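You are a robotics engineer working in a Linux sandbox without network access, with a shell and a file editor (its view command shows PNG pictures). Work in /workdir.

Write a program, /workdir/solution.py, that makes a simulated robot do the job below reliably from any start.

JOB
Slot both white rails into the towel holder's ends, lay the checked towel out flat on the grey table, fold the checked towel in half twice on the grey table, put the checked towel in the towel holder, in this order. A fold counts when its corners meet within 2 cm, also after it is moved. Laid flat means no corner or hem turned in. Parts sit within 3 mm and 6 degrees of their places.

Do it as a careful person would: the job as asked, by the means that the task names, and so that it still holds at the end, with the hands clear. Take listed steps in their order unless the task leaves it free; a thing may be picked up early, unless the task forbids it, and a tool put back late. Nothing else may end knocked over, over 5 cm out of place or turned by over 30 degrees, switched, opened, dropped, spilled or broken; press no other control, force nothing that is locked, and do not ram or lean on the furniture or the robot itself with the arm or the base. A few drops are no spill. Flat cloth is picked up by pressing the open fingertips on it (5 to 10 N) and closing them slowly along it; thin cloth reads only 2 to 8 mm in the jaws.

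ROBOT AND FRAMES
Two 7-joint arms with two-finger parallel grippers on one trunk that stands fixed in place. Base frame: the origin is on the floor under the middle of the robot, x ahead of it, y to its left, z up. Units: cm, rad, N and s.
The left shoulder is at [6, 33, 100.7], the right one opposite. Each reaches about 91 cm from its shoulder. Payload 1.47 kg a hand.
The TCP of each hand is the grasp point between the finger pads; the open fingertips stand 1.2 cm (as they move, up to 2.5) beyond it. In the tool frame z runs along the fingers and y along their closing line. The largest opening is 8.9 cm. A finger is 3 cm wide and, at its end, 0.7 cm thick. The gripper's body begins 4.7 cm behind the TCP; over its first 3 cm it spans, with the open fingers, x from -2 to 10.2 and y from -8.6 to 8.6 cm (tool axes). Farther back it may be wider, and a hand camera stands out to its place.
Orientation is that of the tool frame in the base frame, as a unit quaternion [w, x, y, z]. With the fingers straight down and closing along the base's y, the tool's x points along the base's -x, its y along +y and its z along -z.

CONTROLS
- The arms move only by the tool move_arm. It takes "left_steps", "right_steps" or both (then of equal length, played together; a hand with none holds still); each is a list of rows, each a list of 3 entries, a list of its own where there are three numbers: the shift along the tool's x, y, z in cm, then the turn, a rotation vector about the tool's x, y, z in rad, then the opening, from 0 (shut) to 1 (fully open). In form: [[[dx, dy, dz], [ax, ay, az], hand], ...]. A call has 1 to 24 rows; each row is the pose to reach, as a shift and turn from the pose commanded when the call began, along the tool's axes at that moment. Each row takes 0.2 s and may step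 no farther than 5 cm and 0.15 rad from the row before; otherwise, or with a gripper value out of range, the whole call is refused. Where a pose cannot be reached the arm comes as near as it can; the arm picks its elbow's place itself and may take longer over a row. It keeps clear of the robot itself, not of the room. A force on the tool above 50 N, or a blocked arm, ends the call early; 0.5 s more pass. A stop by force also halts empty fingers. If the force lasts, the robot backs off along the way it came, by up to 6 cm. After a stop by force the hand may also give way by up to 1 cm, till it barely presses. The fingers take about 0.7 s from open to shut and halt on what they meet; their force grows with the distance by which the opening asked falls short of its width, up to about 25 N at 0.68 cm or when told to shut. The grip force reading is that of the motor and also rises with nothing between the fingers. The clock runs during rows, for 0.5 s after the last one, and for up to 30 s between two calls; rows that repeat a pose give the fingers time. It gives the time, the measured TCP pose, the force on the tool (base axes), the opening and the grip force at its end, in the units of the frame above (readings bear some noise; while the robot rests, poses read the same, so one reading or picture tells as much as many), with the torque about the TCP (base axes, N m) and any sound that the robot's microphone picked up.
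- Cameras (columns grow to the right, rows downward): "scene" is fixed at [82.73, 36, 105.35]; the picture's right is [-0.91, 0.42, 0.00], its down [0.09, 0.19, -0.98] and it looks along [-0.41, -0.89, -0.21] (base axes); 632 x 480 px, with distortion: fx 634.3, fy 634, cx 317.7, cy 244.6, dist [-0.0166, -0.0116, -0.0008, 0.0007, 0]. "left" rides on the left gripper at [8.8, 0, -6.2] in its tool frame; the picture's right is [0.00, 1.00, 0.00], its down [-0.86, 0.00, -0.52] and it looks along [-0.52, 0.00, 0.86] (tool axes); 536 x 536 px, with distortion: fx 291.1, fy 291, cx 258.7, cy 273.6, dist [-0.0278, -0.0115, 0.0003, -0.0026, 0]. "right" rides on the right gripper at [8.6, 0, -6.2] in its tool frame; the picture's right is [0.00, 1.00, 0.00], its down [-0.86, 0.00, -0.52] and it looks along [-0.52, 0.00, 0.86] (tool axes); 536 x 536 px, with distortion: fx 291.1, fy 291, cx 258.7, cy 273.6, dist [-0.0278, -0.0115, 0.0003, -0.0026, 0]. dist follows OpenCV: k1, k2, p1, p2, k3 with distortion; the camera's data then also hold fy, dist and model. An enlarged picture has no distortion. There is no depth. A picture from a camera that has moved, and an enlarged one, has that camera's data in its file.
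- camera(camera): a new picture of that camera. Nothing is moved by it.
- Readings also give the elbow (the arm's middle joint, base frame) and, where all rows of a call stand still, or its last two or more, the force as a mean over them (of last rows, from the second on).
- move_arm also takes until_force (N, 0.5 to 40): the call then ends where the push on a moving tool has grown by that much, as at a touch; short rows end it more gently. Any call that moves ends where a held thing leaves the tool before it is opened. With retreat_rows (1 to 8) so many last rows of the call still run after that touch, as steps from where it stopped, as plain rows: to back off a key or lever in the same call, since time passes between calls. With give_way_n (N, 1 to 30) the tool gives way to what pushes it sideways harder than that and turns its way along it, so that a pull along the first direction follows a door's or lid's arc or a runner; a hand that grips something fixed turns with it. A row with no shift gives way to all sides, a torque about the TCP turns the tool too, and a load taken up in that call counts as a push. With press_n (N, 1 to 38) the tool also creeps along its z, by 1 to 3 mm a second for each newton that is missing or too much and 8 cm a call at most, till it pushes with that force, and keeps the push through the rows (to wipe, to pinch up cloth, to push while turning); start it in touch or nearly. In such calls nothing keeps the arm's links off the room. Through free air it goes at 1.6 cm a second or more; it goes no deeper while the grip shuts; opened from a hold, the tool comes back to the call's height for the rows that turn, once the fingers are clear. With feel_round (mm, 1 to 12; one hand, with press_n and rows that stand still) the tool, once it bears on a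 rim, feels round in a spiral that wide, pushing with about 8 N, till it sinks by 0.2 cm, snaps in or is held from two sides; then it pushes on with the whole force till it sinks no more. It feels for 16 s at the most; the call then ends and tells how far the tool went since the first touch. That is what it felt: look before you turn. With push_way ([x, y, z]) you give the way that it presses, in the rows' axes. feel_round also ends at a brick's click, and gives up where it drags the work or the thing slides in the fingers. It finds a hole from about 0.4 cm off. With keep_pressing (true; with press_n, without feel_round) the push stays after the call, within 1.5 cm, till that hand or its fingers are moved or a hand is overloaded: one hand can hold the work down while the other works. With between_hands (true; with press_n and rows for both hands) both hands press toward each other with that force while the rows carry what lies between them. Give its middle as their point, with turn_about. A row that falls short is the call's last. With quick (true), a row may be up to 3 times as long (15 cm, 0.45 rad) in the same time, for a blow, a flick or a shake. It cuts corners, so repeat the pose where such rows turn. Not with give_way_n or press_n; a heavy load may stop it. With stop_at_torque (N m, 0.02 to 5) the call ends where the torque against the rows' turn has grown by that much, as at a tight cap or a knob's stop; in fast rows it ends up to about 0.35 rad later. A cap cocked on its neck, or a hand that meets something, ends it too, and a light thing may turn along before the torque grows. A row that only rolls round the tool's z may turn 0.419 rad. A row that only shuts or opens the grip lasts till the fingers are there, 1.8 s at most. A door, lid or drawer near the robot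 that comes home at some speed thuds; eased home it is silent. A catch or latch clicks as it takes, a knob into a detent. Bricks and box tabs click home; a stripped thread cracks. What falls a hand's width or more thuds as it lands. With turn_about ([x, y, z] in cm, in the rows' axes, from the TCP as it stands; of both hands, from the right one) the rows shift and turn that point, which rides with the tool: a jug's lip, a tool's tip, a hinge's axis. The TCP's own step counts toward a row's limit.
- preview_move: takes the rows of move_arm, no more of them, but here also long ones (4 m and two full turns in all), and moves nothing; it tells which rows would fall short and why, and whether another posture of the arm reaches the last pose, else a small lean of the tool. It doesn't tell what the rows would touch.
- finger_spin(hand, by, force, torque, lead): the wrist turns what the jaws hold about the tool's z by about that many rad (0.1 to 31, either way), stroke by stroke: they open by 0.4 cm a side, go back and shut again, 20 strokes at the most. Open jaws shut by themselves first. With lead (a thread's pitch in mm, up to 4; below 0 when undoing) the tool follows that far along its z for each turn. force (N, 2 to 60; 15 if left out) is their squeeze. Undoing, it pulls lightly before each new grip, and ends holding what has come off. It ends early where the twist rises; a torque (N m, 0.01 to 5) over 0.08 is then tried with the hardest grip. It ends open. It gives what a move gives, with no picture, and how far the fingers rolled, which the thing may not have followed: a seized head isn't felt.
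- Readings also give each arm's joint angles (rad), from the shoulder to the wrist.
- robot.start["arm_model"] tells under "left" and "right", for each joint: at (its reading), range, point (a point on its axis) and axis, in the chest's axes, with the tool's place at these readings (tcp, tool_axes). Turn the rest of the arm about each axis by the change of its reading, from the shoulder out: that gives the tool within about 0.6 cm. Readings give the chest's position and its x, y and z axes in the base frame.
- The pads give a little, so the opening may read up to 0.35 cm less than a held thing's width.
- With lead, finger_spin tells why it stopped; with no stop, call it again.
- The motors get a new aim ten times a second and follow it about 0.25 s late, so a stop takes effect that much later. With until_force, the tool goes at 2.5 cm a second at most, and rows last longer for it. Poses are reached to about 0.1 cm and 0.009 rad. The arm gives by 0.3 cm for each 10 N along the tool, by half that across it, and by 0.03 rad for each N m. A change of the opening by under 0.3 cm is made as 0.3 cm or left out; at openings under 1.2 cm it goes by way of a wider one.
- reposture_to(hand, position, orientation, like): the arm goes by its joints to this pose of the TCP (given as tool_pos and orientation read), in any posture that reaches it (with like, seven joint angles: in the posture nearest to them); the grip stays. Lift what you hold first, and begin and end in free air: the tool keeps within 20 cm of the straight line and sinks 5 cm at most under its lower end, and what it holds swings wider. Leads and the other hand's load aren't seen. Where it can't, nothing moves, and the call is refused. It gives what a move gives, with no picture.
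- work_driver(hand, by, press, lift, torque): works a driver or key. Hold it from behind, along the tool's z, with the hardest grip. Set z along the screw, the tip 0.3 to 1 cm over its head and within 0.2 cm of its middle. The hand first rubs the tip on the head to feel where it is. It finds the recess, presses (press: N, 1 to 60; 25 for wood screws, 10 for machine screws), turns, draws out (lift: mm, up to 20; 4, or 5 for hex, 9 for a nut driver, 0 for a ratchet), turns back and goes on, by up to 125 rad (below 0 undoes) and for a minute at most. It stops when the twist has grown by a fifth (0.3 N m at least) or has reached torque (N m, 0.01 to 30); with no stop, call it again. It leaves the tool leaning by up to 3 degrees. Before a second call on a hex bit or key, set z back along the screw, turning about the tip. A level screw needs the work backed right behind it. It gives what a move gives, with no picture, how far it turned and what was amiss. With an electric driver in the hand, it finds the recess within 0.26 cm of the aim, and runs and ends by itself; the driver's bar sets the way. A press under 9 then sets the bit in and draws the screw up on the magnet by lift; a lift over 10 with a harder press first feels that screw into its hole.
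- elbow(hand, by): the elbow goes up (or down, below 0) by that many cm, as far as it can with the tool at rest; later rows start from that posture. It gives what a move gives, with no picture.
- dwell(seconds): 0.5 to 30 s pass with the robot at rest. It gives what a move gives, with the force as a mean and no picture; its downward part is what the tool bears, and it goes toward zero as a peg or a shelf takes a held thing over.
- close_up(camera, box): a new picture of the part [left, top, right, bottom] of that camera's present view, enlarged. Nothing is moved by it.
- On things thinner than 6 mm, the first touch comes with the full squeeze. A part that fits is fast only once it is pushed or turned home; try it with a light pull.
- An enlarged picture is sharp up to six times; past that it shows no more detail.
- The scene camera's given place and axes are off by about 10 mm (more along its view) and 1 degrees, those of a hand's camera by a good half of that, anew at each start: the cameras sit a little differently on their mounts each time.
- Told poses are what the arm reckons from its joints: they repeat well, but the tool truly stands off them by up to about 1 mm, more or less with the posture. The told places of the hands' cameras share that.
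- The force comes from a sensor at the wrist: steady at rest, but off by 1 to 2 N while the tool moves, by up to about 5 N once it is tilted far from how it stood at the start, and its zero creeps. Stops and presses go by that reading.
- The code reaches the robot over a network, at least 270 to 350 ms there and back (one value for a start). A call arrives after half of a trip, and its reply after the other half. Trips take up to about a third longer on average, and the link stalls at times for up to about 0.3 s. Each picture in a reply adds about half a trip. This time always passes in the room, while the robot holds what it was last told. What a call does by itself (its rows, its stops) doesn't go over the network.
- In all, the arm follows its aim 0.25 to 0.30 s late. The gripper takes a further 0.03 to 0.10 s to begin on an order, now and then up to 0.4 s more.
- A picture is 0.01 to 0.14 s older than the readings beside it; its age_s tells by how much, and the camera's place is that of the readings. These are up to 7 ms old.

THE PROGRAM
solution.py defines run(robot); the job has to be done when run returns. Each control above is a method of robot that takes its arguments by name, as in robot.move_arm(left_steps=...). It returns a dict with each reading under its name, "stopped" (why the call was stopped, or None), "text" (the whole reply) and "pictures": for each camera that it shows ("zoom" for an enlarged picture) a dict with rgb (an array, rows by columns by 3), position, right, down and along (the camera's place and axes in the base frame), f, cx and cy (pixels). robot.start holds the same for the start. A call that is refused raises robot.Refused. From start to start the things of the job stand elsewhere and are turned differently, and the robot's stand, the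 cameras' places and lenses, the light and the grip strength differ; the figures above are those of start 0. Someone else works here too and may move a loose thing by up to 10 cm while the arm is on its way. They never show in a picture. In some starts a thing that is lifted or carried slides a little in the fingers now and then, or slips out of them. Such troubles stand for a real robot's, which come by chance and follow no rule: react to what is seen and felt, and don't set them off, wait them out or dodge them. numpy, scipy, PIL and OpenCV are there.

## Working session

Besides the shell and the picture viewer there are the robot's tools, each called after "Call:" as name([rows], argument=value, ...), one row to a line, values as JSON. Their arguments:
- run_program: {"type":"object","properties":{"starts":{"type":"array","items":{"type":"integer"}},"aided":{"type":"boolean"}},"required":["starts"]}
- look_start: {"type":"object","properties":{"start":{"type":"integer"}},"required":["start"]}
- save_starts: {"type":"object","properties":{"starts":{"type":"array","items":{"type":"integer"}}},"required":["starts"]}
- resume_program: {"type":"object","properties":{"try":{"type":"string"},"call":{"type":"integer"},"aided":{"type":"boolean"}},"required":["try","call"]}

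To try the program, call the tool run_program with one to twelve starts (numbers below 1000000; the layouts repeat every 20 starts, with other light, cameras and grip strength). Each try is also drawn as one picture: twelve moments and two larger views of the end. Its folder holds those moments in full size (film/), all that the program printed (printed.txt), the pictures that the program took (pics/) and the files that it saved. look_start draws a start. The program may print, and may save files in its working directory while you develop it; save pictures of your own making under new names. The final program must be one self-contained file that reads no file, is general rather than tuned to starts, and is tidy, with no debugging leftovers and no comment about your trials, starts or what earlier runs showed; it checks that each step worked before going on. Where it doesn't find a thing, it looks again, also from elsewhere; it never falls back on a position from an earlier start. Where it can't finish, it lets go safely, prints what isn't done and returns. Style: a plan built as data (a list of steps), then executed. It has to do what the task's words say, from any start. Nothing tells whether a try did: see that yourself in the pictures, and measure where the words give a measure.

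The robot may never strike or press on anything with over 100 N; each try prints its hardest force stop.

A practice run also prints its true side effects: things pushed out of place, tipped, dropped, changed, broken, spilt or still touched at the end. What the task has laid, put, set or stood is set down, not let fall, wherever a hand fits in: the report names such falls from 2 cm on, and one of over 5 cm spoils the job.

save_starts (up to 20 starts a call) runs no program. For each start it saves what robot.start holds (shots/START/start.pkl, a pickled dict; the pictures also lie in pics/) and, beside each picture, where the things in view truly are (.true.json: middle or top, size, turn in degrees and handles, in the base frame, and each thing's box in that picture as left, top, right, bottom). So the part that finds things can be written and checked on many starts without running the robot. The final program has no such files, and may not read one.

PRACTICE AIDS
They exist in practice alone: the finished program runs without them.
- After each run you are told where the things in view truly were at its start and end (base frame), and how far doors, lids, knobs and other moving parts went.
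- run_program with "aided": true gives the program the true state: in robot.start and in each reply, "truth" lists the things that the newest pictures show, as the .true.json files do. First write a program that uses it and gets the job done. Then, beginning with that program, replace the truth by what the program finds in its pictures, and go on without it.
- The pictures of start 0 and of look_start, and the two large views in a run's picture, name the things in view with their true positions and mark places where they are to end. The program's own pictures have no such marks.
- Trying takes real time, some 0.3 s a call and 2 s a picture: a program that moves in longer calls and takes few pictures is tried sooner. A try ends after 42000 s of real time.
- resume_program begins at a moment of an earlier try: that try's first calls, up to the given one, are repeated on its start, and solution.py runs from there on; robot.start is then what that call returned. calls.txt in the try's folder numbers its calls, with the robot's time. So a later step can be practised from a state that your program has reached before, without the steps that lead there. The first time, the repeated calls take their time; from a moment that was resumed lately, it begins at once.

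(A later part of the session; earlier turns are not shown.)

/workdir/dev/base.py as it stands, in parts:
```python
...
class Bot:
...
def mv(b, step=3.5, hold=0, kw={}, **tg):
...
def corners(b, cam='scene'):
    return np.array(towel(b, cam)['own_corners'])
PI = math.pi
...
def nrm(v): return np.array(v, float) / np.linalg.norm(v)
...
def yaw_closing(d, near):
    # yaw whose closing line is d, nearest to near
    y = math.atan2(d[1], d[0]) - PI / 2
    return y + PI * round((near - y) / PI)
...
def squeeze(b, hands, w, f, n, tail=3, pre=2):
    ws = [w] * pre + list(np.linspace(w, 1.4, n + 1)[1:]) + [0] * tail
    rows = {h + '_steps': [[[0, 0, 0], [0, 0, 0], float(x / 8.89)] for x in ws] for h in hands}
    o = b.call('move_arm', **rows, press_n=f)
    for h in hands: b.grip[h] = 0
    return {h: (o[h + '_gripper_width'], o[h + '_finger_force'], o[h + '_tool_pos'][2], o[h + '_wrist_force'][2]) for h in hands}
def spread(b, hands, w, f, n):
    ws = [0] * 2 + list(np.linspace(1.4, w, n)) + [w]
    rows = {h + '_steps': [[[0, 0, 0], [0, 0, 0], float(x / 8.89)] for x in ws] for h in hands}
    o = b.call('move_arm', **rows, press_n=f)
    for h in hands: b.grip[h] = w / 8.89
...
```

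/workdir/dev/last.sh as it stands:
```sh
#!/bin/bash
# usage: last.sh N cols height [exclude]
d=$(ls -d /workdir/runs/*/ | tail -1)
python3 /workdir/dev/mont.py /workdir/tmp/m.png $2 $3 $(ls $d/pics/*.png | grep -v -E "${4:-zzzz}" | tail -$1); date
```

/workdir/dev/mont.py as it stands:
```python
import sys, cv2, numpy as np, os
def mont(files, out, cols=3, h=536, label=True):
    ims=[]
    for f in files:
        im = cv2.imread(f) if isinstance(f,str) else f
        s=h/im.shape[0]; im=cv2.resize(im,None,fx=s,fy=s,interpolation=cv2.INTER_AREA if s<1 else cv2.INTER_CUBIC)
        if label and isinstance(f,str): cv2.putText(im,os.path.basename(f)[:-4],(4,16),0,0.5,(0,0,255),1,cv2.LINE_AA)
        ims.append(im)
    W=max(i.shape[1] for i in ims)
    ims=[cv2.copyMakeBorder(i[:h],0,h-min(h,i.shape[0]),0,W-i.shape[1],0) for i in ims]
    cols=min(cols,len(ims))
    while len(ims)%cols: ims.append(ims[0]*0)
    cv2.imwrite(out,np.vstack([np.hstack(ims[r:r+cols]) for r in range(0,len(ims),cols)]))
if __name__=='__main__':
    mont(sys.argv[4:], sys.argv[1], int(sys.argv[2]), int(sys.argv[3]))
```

View /workdir/tmp/m.png

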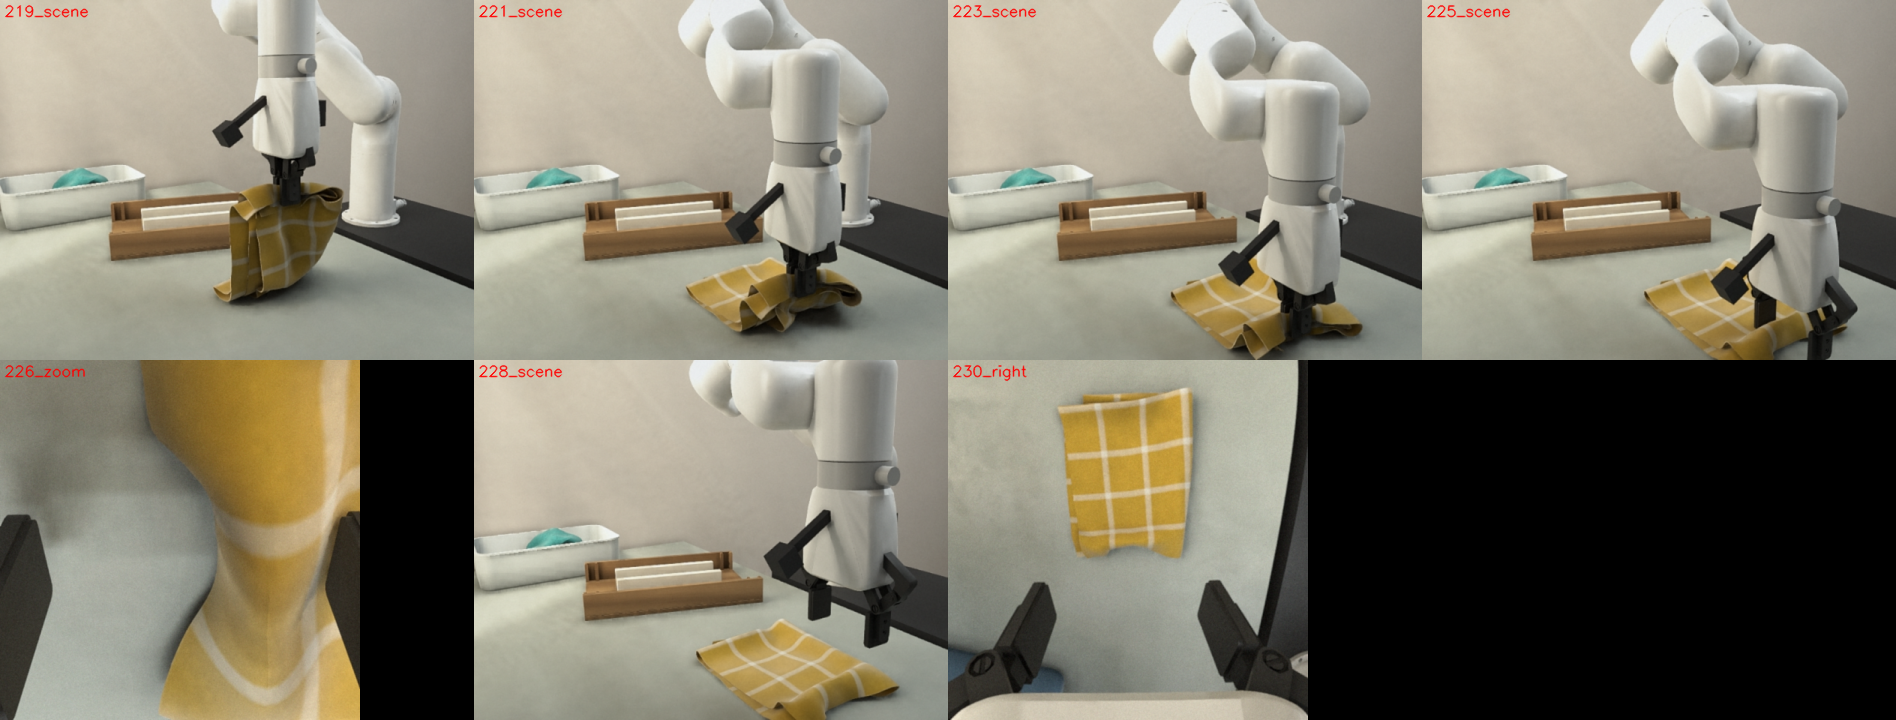

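```bash
cd /workdir
cat > dev/e12.py <<'E'
def run(robot):
    b = Bot(robot)
    C = corners(b, 'right')[:, :2]
    mv(b, right=([30, -35, 105], PI, 0.6))
    first = True
    for w, f, n, inset in [(8, 7, 1, 2.0), (8, 3, 8, 2.0), (8, 12, 4, 2.0), (8, 20, 2, 2.0), (8, 7, 20, 2.0), (8, 7, 8, 2.0), (8, 7, 4, 4.0)]:
        A, B = (C[0] + C[3]) / 2, (C[1] + C[2]) / 2
        e = nrm(B - A); nn = np.array([e[1], -e[0]]); m = (A + B) / 2 - inset * nn
        y = yaw_closing(e, 1.25 * PI)
        if first: mv(b, left=([*m, 90], y, w / 8.89)); first = False
        mv(b, left=([*m, 80], y, w / 8.89), hold=1); mv(b, left=([*m, 76.8 - 0.015 * w * w], y, w / 8.89))
        t = b.last['t']; r = squeeze(b, ['left'], w, f, n); t = b.last['t'] - t
        D = corners(b)[:, :2]
        print('RESULT', w, f, n, inset, r, 't', round(t, 1), 'lower', ((D - C) @ e)[[0, 1]].round(1), 'upper', ((D - C) @ e)[[3, 2]].round(1))
        spread(b, ['left'], w, f, n)
        mv(b, left=([*m, 80], y, w / 8.89))
        C = corners(b)[:, :2]
E
cat dev/base.py dev/e12.py > solution.py
```

```text
(no output)
```

Call:
resume_program(try="015_start4", call=127, aided=true)

```text
start 4: the program crashed; ended at 360 s after 34 calls; force stops 0; side effects: glass towel is still touched; picture: runs/022_start4/film.png
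truly, at the start (base frame, cm): towel holder middle [43.1, -46.6, 76.5], turned 74.0 degrees; white rail middle [42.1, -50.1, 76.9], turned 164.0 degrees; white rail middle [44.1, -43.1, 76.9], turned 164.0 degrees; checked towel middle [46.0, -5.1, 76.3], its own corners [[36.2, -6.8, 74.1], [42.9, -14.6, 74.9], [59.2, 3.3, 74.1], [40.2, -8.6, 78.7]], 18% lying open; grey table top [58.5, -18.0, 74.0], turned 90.0 degrees; towel holder top [43.1, -46.6, 74.8], turned 74.0 degrees; teal t-shirt middle [60.6, -76.8, 77.6], its own corners (two of the hem, then the upper outer ends) [[62.0, -85.0, 74.6], [60.2, -78.1, 74.5], [71.0, -72.1, 74.5], [53.2, -82.5, 74.5]], the middle of its top edge [63.1, -69.0, 75.0], 19% lying open
truly, at the end (base frame, cm): towel holder middle [43.1, -46.6, 76.5], turned 74.0 degrees; white rail middle [42.1, -50.1, 76.9], turned 164.0 degrees; white rail middle [44.1, -43.1, 76.9], turned 164.0 degrees; checked towel middle [46.9, -3.6, 74.5], its own corners [[64.2, -3.8, 74.1], [47.1, 13.1, 74.1], [47.8, 14.0, 74.2], [63.8, -2.4, 74.5]], 44% lying open; grey table top [58.5, -18.0, 74.0], turned 90.0 degrees; towel holder top [43.1, -46.6, 74.8], turned 74.0 degrees; laundry tub middle [74.1, 36.3, 78.2], turned -102.0 degrees
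upper [ 4.5 -4.7]
    TOWEL {'own_corners': [[64.9, -8.1, 74.1], [42.0, 14.6, 74.1], [42.4, 15.7, 74.1], [64.5, -6.4, 74.5]], 'lies_open': 0.5, 'top_z': 75.8}
    TOWEL {'own_corners': [[64.0, -5.2, 74.1], [45.5, 13.3, 74.1], [46.1, 14.3, 74.2], [63.4, -3.6, 74.3]], 'lies_open': 0.46, 'top_z': 77.5}
RESULT 8 3 8 2.0 {'left': (0.44, 9.2, 76.8, 2.9)} t 9.9 lower [ 2.7 -3.4] upper [ 2.8 -3.6]
    TOWEL {'own_corners': [[64.8, -7.9, 74.1], [42.3, 14.5, 74.1], [42.8, 15.5, 74.1], [64.4, -6.2, 74.5]], 'lies_open': 0.49, 'top_z': 76.3}
    TOWEL {'own_corners': [[64.1, -4.5, 74.1], [47.6, 12.8, 74.1], [48.3, 13.7, 74.2], [63.4, -2.9, 74.3]], 'lies_open': 0.44, 'top_z': 77.5}
RESULT 8 12 4 2.0 {'left': (0.52, 5.7, 76.76, 12.1)} t 10.0 lower [ 2.9 -4.9] upper [ 3.  -5.2]
STOP stopped in row 2 (left hand): the held thing left the tool; the commanded pose is now the measured one
['stopped in row 2 (left hand): the held thing left the tool; the commanded pose is now the measured one']
    left [51.95, 2.69, 79.38] want [52.16  2.56 80.  ] F [0.6, 0.5, -0.1] w 7.96
    TOWEL {'own_corners': [[65.3, -8.4, 74.1], [43.0, 14.7, 74.1], [43.5, 15.8, 74.1], [65.0, -6.7, 74.5]], 'lies_open': 0.5, 'top_z': 75.8}
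    TOWEL {'own_corners': [[64.2, -3.7, 74.1], [48.2, 12.7, 74.1], [48.9, 13.6, 74.2], [63.6, -2.1, 74.3]], 'lies_open': 0.43, 'top_z': 77.7}
RESULT 8 20 2 2.0 {'left': (6.32, 13.4, 74.45, 13.6)} t 4.8 lower [ 4.2 -5. ] upper [ 4.3 -5.3]
    left [52.56, 2.6, 79.52] want [52.76  2.46 80.  ] F [0.7, 0.2, -0.4] w 7.96
    TOWEL {'own_corners': [[64.2, -3.7, 74.1], [47.2, 13.1, 74.1], [47.9, 14.0, 74.2], [63.8, -2.4, 74.4]], 'lies_open': 0.44, 'top_z': 78.1}
Traceback (most recent call last):
  File "solution.py", line 271, in run
    t = b.last['t']; r = squeeze(b, ['left'], w, f, n); t = b.last['t'] - t
                         ~~~~~~~^^^^^^^^^^^^^^^^^^^^^^
  File "solution.py", line 200, in squeeze
    o = b.call('move_arm', **rows, press_n=f)
  File "solution.py", line 20, in call
    out = getattr(s.r, name)(**kw)
Refused: the rows must be a list of 1 to 24 entries
```

```bash
cd /workdir && head -8 runs/022_start4/printed.txt; bash dev/last.sh 9 5 300
```

```text
    TOWEL {'own_corners': [[64.8, -9.0, 74.1], [41.1, 14.6, 74.1], [41.4, 15.8, 74.1], [65.0, -8.0, 74.4]], 'lies_open': 0.51, 'top_z': 75.8}
    TOWEL {'own_corners': [[64.0, -4.8, 74.1], [45.9, 13.2, 74.1], [46.5, 14.2, 74.2], [63.4, -3.2, 74.4]], 'lies_open': 0.45, 'top_z': 77.5}
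RESULT 8 7 1 2.0 {'left': (0.48, 7.3, 76.74, 7.4)} t 8.5 lower [ 3.5 -4.4] upper [ 4.5 -4.7]
    TOWEL {'own_corners': [[64.9, -8.1, 74.1], [42.0, 14.6, 74.1], [42.4, 15.7, 74.1], [64.5, -6.4, 74.5]], 'lies_open': 0.5, 'top_z': 75.8}
    TOWEL {'own_corners': [[64.0, -5.2, 74.1], [45.5, 13.3, 74.1], [46.1, 14.3, 74.2], [63.4, -3.6, 74.3]], 'lies_open': 0.46, 'top_z': 77.5}
RESULT 8 3 8 2.0 {'left': (0.44, 9.2, 76.8, 2.9)} t 9.9 lower [ 2.7 -3.4] upper [ 2.8 -3.6]
    TOWEL {'own_corners': [[64.8, -7.9, 74.1], [42.3, 14.5, 74.1], [42.8, 15.5, 74.1], [64.4, -6.2, 74.5]], 'lies_open': 0.49, 'top_z': 76.3}
    TOWEL {'own_corners': [[64.1, -4.5, 74.1], [47.6, 12.8, 74.1], [48.3, 13.7, 74.2], [63.4, -2.9, 74.3]], 'lies_open': 0.44, 'top_z': 77.5}
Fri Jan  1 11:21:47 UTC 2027
```

View /workdir/tmp/m.png

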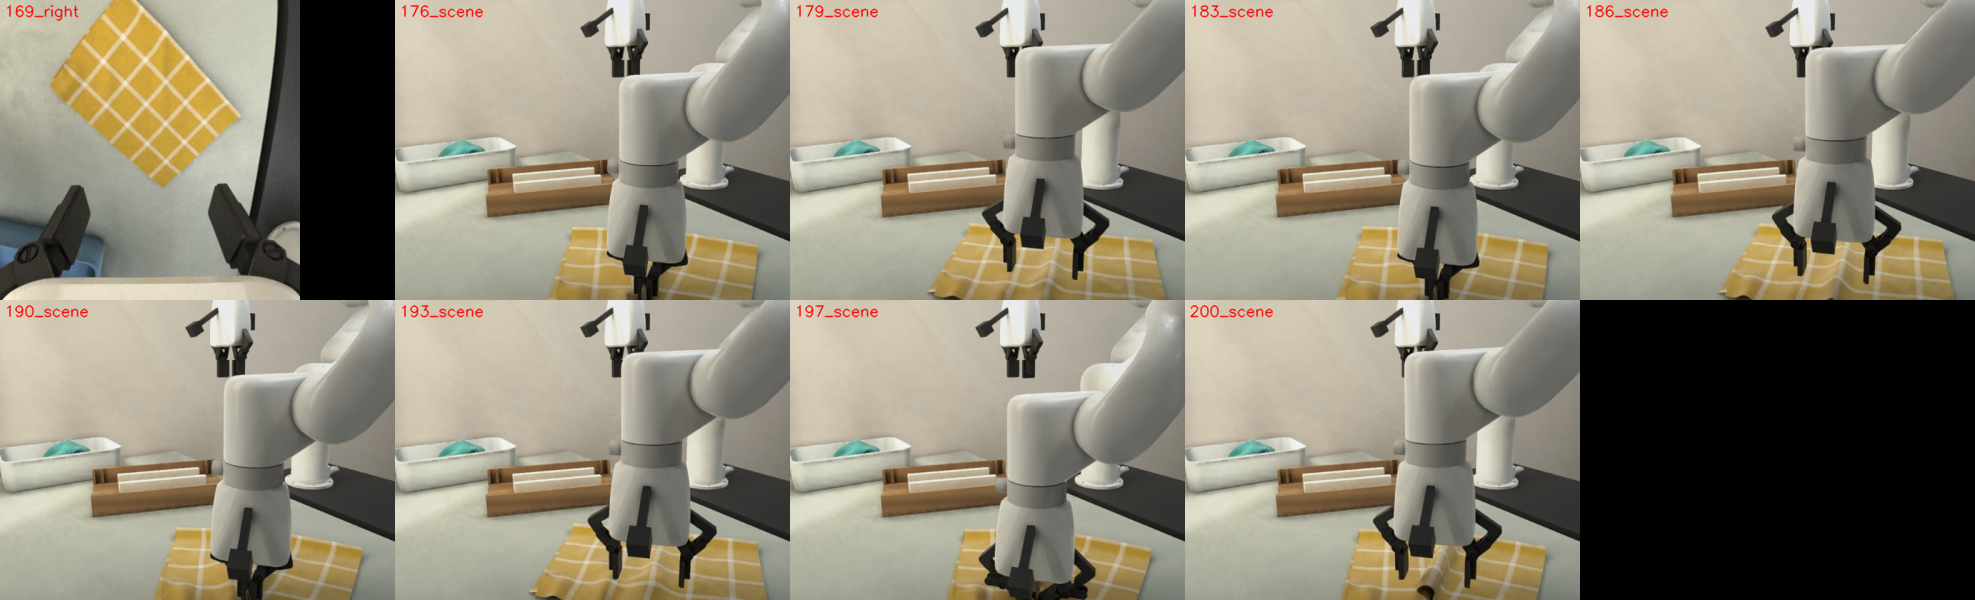

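```bash
cd /workdir
for f in 2 3 4 5; do echo "## e$f"; cat dev/e$f.py; done; for r in 005 006 007 008; do echo "## $r"; sed -n '/^def run/,$p' runs/${r}_start4/solution.py | head -30; done 2>/dev/null | head -90
```

```text
## e2
def pinch(b, h, k, R, g=0.5, f=7):
    b.go(**{h: ([k[0], k[1], 88], R, g)})
    b.call('camera', camera=h)
    b.go(**{h: ([k[0], k[1], 77], R, g)})
    rows = [[[0, 0, 0], [0, 0, 0], float(x)] for x in [g] * 8 + list(np.linspace(g, 0, 8))]
    o = b.call('move_arm', **{h + '_steps': rows}, press_n=f); b.grip[h] = 0
    print('   pinch', o[h + '_tool_pos'], o[h + '_wrist_force'], o[h + '_gripper_width'], o[h + '_finger_force'], o['text'].split('t: ')[0])
def run(robot):
    b = Bot(robot)
    b.go(right=([30, -55, 105], down(0), 1.0))
    T = thing(robot.start, 'checked towel')[0]
    k = np.array(T['own_corners'][2]) + [-1.8, -1.8, 0]
    pinch(b, 'left', k, down(0))
    b.call('camera', camera='left')
    b.go(left=([k[0] - 5, k[1], 95], down(0), 0), step=2)
    towel(b); towel(b, 'left')
    b.go(left=([46, -3, 115], down(0, (0.3, -0.3)), 0), step=3)
    towel(b)
    b.go(left=([46, -3, 138], down(0, (0.8, -0.8)), 0), step=3)
    b.call('dwell', seconds=2)
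    towel(b); towel(b, 'left')
    R = Rot.from_rotvec([1.0, 0, 0]).as_matrix() @ down(math.pi / 2)
    b.go(right=([42, -45, 105], R, 1.0))
    towel(b, 'right')
## e3
def run(robot):
    b = Bot(robot)
    mv(b, right=([40, -42, 105], PI / 2, 0.45), left=([42, -10, 130], None, 0))
    mv(b, left=([48, 18, 100], None, 0), step=2.5)
    mv(b, right=([42, -22, 100], PI / 2, 0.45))
    C = corners(b, 'right')
    d = C[2, :2] - C[0, :2]; d /= np.linalg.norm(d)
    pinch(b, right=(C[0, :2] + 2.5 * d, PI / 2))
    b.call('camera', camera='right')
    mv(b, right=([52, -28, 108], PI / 2, 0), left=([52, 18, 108], None, 0))
    C = corners(b)
    mv(b, right=([52, -30, 108], PI / 2, 0), left=([52, 20, 108], None, 0), hold=4)
    C = corners(b)
    mv(b, right=([52, -30, 101], PI / 2, 0), left=([52, 20, 101], None, 0))
    mv(b, right=([36, -30, 86], PI / 2, 0), left=([36, 20, 86], None, 0), step=2)
    C = corners(b); b.call('camera', camera='right'); b.call('camera', camera='left')
## e4
def run(robot):
    b = Bot(robot)
    mv(b, right=([33, -16, 79], None, 0))
    mv(b, right=([33, -16, 79], None, 0.5), hold=2)
    mv(b, right=([33, -18, 92], None, 0.5))
    mv(b, right=([50, -3, 95], None, 0.5))
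    C = corners(b, 'right')
    d = np.array([-1.0, 0.0])
    pinch(b, right=(C[3, :2] + 2.5 * d, PI / 2))
    mv(b, right=([50, -6, 100], PI / 2, 0), left=([50, 16, 100], -PI / 2 + 2 * PI if 0 else None, 0))
    mv(b, right=([56, -15, 126], PI / 2, 0), left=([56, 9, 126], None, 0))
    C = corners(b)
    mv(b, right=([68, -16.3, 124], PI / 2, 0), left=([68, 10.3, 124], None, 0), hold=5)
    C = corners(b)
    mv(b, right=([68, -16.3, 120], PI / 2, 0), left=([68, 10.3, 120], None, 0))
    mv(b, right=([27, -16.3, 79], PI / 2, 0), left=([27, 10.3, 79], None, 0), step=2.5)
    C = corners(b); b.call('camera', camera='right'); b.call('camera', camera='left')
    mv(b, right=([25, -16.3, 77.2], PI / 2, 0), left=([25, 10.3, 77.2], None, 0), step=1)
    mv(b, right=([25, -16.3, 77.2], PI / 2, 0.5), left=([25, 10.3, 77.2], None, 0.5), hold=3)
    mv(b, right=([25, -16.3, 90], PI / 2, 0.5), left=([25, 10.3, 90], None, 0.5))
    mv(b, left=([30, 30, 105], None, 0.5))
    overhead(b, 'right', [47, -3])
## e5
def run(robot):
    b = Bot(robot)
    C = corners(b, 'right')[:, :2]
    e = nrm(C[1] - C[0]); n = np.array([-e[1], e[0]])
    y = yaw_closing(e, PI)
    mv(b, right=([55, -20, 95], y, 0.4), left=([52, 18, 95], y, 0.4))
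    pinch2(b, right=(C[0] + 2.3 * e + 1.2 * n, y, 1.75 * e), left=(C[1] - 2.3 * e + 1.2 * n, y, -1.75 * e))
    b.call('camera', camera='right'); b.call('camera', camera='left')
    d = np.linalg.norm(b.pose('left')[0] - b.pose('right')[0]) / 2
    def both(x, z, g=0, dd=0, **k): mv(b, right=([x, -3 - d - dd, z], PI, g), left=([x, -3 + d + dd, z], PI, g), **k)
    both(55, 100); both(50, 123); both(70, 123, hold=3)
    corners(b)
    both(70, 119); both(30, 79, step=2.5); both(27, 77.2, step=1)
    corners(b); b.call('camera', camera='right')
    both(27, 77.2, 0.4, 1.75, step=0.4)
    both(27, 90, 0.4, 1.75)
    mv(b, left=([30, 30, 105], None, 0.4))
    C = overhead(b, 'right', [47, -3])[:, :2]
    # first fold, far corners to near corners
    e = nrm(C[2] - C[3]); n = np.array([-e[1], e[0]])
    y = yaw_closing(e, PI)
    mv(b, right=([55, -20, 95], y, 0.4), left=([52, 18, 95], y, 0.4))
    pinch2(b, right=(C[3] + 2.3 * e + 1.2 * n, y, 1.75 * e), left=(C[2] - 2.3 * e + 1.2 * n, y, -1.75 * e))
    e2 = nrm(C[1] - C[0]); n2 = np.array([e2[1], -e2[0]])
    f = {}
    for h, q in (('right', C[0] + 4.05 * e2 + 1.2 * n2), ('left', C[1] - 4.05 * e2 + 1.2 * n2)):
        p0 = b.pose(h)[0]; p1 = np.array([q[0], q[1], 77.4])
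        def F(u, p0=p0, p1=p1, h=h):
            p = p0 + (p1 - p0) * (1 - math.cos(PI * u)) / 2 + [0, 0, 15 * math.sin(PI * u)]
            return p, reach(h, p, y), 0
        f[h] = F
    path(b, 24, **f)
    corners(b); b.call('camera', camera='right')
    mv(b, step=0.4, right=(f['right'](1)[0] - 1.75 * np.append(e2, 0), y, 0.4), left=(f['left'](1)[0] + 1.75 * np.append(e2, 0), y, 0.4))
    mv(b, **{h: (b.pose(h)[0] + [0, 0, 12], y, 0.4) for h in f})
    mv(b, left=([30, 30, 105], None, 0.4))
    C = overhead(b, 'right', [38, -3], 35)[:, :2]
## 005
def run(robot):
    b = Bot(robot)
    b.go(right=([30, -55, 105], down(0), 1.0))
    T = thing(robot.start, 'checked towel')[0]
    k = np.array(T['own_corners'][2]) + [-1.8, -1.8, 0]
    pinch(b, 'left', k, down(0))
    b.call('camera', camera='left')
    b.go(left=([k[0] - 5, k[1], 95], down(0), 0), step=2)
    towel(b); towel(b, 'left')
    b.go(left=([46, -3, 115], down(0, (0.3, -0.3)), 0), step=3)
    towel(b)
    b.go(left=([46, -3, 138], down(0, (0.8, -0.8)), 0), step=3)
    b.call('dwell', seconds=2)
    towel(b); towel(b, 'left')
    R = Rot.from_rotvec([1.0, 0, 0]).as_matrix() @ down(math.pi / 2)
    b.go(right=([42, -45, 105], R, 1.0))
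    towel(b, 'right')
## 006
def run(robot):
    b = Bot(robot)
    mv(b, right=([40, -42, 105], PI / 2, 0.45), left=([42, -10, 130], None, 0))
    mv(b, left=([48, 18, 100], None, 0), step=2.5)
    mv(b, right=([42, -22, 100], PI / 2, 0.45))
    C = corners(b, 'right')
    d = C[2, :2] - C[0, :2]; d /= np.linalg.norm(d)
    pinch(b, right=(C[0, :2] + 2.5 * d, PI / 2))
    b.call('camera', camera='right')
    mv(b, right=([52, -28, 108], PI / 2, 0), left=([52, 18, 108], None, 0))
    C = corners(b)
    mv(b, right=([52, -30, 108], PI / 2, 0), left=([52, 20, 108], None, 0), hold=4)
    C = corners(b)
    mv(b, right=([52, -30, 101], PI / 2, 0), left=([52, 20, 101], None, 0))
    mv(b, right=([36, -30, 86], PI / 2, 0), left=([36, 20, 86], None, 0), step=2)
    C = corners(b); b.call('camera', camera='right'); b.call('camera', camera='left')
## 007
def run(robot):
    b = Bot(robot)
    mv(b, right=([33, -16, 79], None, 0))
    mv(b, right=([33, -16, 79], None, 0.5), hold=2)
    mv(b, right=([33, -18, 92], None, 0.5))
    mv(b, right=([50, -3, 95], None, 0.5))
    C = corners(b, 'right')
    d = np.array([-1.0, 0.0])
    pinch(b, right=(C[3, :2] + 2.5 * d, PI / 2))
    mv(b, right=([50, -6, 100], PI / 2, 0), left=([50, 16, 100], -PI / 2 + 2 * PI if 0 else None, 0))
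    mv(b, right=([56, -15, 126], PI / 2, 0), left=([56, 9, 126], None, 0))
    C = corners(b)
    mv(b, right=([68, -16.3, 124], PI / 2, 0), left=([68, 10.3, 124], None, 0), hold=5)
    C = corners(b)
    mv(b, right=([68, -16.3, 120], PI / 2, 0), left=([68, 10.3, 120], None, 0))
    mv(b, right=([27, -16.3, 79], PI / 2, 0), left=([27, 10.3, 79], None, 0), step=2.5)
    C = corners(b); b.call('camera', camera='right'); b.call('camera', camera='left')
    mv(b, right=([25, -16.3, 77.2], PI / 2, 0), left=([25, 10.3, 77.2], None, 0), step=1)
    mv(b, right=([25, -16.3, 77.2], PI / 2, 0.5), left=([25, 10.3, 77.2], None, 0.5), hold=3)
    mv(b, right=([25, -16.3, 90], PI / 2, 0.5), left=([25, 10.3, 90], None, 0.5))
    mv(b, left=([30, 30, 105], None, 0.5))
    overhead(b, 'right', [47, -3])
## 008
def run(robot):
    b = Bot(robot)
    C = corners(b, 'right')[:, :2]
    e = nrm(C[1] - C[0]); n = np.array([-e[1], e[0]])
    y = yaw_closing(e, PI)
    mv(b, right=([55, -20, 95], y, 0.4), left=([52, 18, 95], y, 0.4))
    pinch2(b, right=(C[0] + 2.3 * e + 1.2 * n, y, 1.75 * e), left=(C[1] - 2.3 * e + 1.2 * n, y, -1.75 * e))
    b.call('camera', camera='right'); b.call('camera', camera='left')
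    d = np.linalg.norm(b.pose('left')[0] - b.pose('right')[0]) / 2
    def both(x, z, g=0, dd=0, **k): mv(b, right=([x, -3 - d - dd, z], PI, g), left=([x, -3 + d + dd, z], PI, g), **k)
    both(55, 100); both(50, 123); both(70, 123, hold=3)
    corners(b)
    both(70, 119); both(30, 79, step=2.5); both(27, 77.2, step=1)
    corners(b); b.call('camera', camera='right')
    both(27, 77.2, 0.4, 1.75, step=0.4)
    both(27, 90, 0.4, 1.75)
    mv(b, left=([30, 30, 105], None, 0.4))
    C = overhead(b, 'right', [47, -3])[:, :2]
    # first fold, far corners to near corners
    e = nrm(C[2] - C[3]); n = np.array([-e[1], e[0]])
    y = yaw_closing(e, PI)
    mv(b, right=([55, -20, 95], y, 0.4), left=([52, 18, 95], y, 0.4))
    pinch2(b, right=(C[3] + 2.3 * e + 1.2 * n, y, 1.75 * e), left=(C[2] - 2.3 * e + 1.2 * n, y, -1.75 * e))
    e2 = nrm(C[1] - C[0]); n2 = np.array([e2[1], -e2[0]])
    f = {}
    for h, q in (('right', C[0] + 4.05 * e2 + 1.2 * n2), ('left', C[1] - 4.05 * e2 + 1.2 * n2)):
        p0 = b.pose(h)[0]; p1 = np.array([q[0], q[1], 77.4])
        def F(u, p0=p0, p1=p1, h=h):
            p = p0 + (p1 - p0) * (1 - math.cos(PI * u)) / 2 + [0, 0, 15 * math.sin(PI * u)]
            return p, reach(h, p, y), 0
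```

```bash
cd /workdir && ls runs/006_start4/pics runs/007_start4/pics | tr '\n' ' '; cat runs/006_start4/printed.txt | cut -c1-200; python3 dev/mont.py tmp/m.png 5 300 $(ls runs/006_start4/pics/*.png | tail -7) $(ls runs/007_start4/pics/*.png | tail -8)
```

```text
runs/006_start4/pics: 023_right.json 023_right.png 025_right.json 025_right.png 029_right.json 029_right.png 032_scene.json 032_scene.png 034_scene.json 034_scene.png 037_scene.json 037_scene.png 038_right.json 038_right.png 039_left.json 039_left.png  runs/007_start4/pics: 045_right.json 045_right.png 047_right.json 047_right.png 055_scene.json 055_scene.png 057_scene.json 057_scene.png 061_scene.json 061_scene.png 062_right.json 062_right.png 063_left.json 063_left.png 071_right.json 071_right.png [move_arm real 10.5s t=32.0 stopped=None pics=[]]
    right [40.05, -42.07, 105.02] want [ 40. -42. 105.] F [0.1, 0.0, 0.0] w 3.96
    left [42.02, -10.03, 130.02] want [ 42. -10. 130.] F [-0.7, -0.4, -0.6] w 0.24
[move_arm real 14.4s t=36.3 stopped=None pics=[]]
    left [48.01, 18.09, 100.01] want [ 48.  18. 100.] F [-0.1, 0.2, -0.4] w 0.24
[move_arm real 6.7s t=38.4 stopped=None pics=[]]
    right [41.97, -21.95, 99.99] want [ 42. -22. 100.] F [0.2, 0.0, 0.0] w 3.96
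[camera real 1.8s t=None stopped=None pics=['right']]
    TOWEL {'own_corners': [[38.6, -9.9, 74.1], [46.8, 2.4, 75.6], [50.1, 18.1, 97.5], [52.2, 10.0, 74.1]], 'lies_open': 0.21, 'top_z': 99.2}
[move_arm real 6.9s t=41.0 stopped=None pics=[]]
    right [39.56, -7.61, 86.02] want [39.55 -7.59 86.  ] F [0.2, -0.1, 0.0] w 3.96
[camera real 1.8s t=None stopped=None pics=['right']]
[move_arm real 5.8s t=42.9 stopped=None pics=[]]
    right [39.54, -7.64, 76.63] want [39.55 -7.59 76.6 ] F [0.3, 0.3, 0.4] w 3.96
[move_arm real 11.1s t=46.0 stopped=None pics=[]]
   pinch right [39.68, -7.55, 76.65] [0.4, 0.0, 6.5] 0.24 27.9 
[camera real 2.2s t=None stopped=None pics=['right']]
[move_arm real 12.6s t=49.8 stopped=None pics=[]]
    right [52.14, -28.02, 107.67] want [ 52. -28. 108.] F [0.0, 0.6, -0.3] w 0.24
    left [52.05, 18.03, 108.0] want [ 52.  18. 108.] F [0.0, -0.3, -0.5] w 0.24
[camera real 2.2s t=None stopped=None pics=['scene']]
    TOWEL {'own_corners': [[52.1, -30.3, 105.3], [51.0, -12.8, 79.0], [54.1, 18.1, 105.4], [54.8, 1.6, 80.3]], 'lies_open': 0.19, 'top_z': 107.1}
[move_arm real 6.9s t=52.1 stopped=None pics=[]]
    right [51.96, -29.95, 107.94] want [ 52. -30. 108.] F [0.3, 0.6, -0.2] w 0.24
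    left [51.94, 19.99, 107.97] want [ 52.  20. 108.] F [0.0, -0.5, -0.4] w 0.24
[camera real 1.9s t=None stopped=None pics=['scene']]
    TOWEL {'own_corners': [[51.9, -32.2, 105.6], [50.0, -12.7, 80.4], [54.1, 20.1, 105.4], [53.5, 4.6, 79.6]], 'lies_open': 0.16, 'top_z': 107.1}
[move_arm real 4.7s t=53.9 stopped=None pics=[]]
    right [52.01, -29.97, 101.01] want [ 52. -30. 101.] F [0.0, 0.7, -0.1] w 0.24
    left [51.98, 19.96, 101.06] want [ 52.  20. 101.] F [-0.3, -0.4, -0.1] w 0.24
[move_arm real 10.8s t=57.2 stopped=None pics=[]]
    right [36.02, -30.08, 85.97] want [ 36. -30.  86.] F [0.1, 0.7, -0.4] w 0.24
    left [35.94, 20.04, 86.05] want [36. 20. 86.] F [-0.1, -0.6, -0.1] w 0.24
[camera real 2.0s t=None stopped=None pics=['scene']]
    TOWEL {'own_corners': [[36.0, -32.3, 83.6], [49.7, -12.4, 74.1], [38.1, 20.1, 83.5], [54.1, 4.8, 74.1]], 'lies_open': 0.41, 'top_z': 85.2}
[camera real 2.9s t=None stopped=None pics=['right']]
[camera real 2.7s t=None stopped=None pics=['left']]
```

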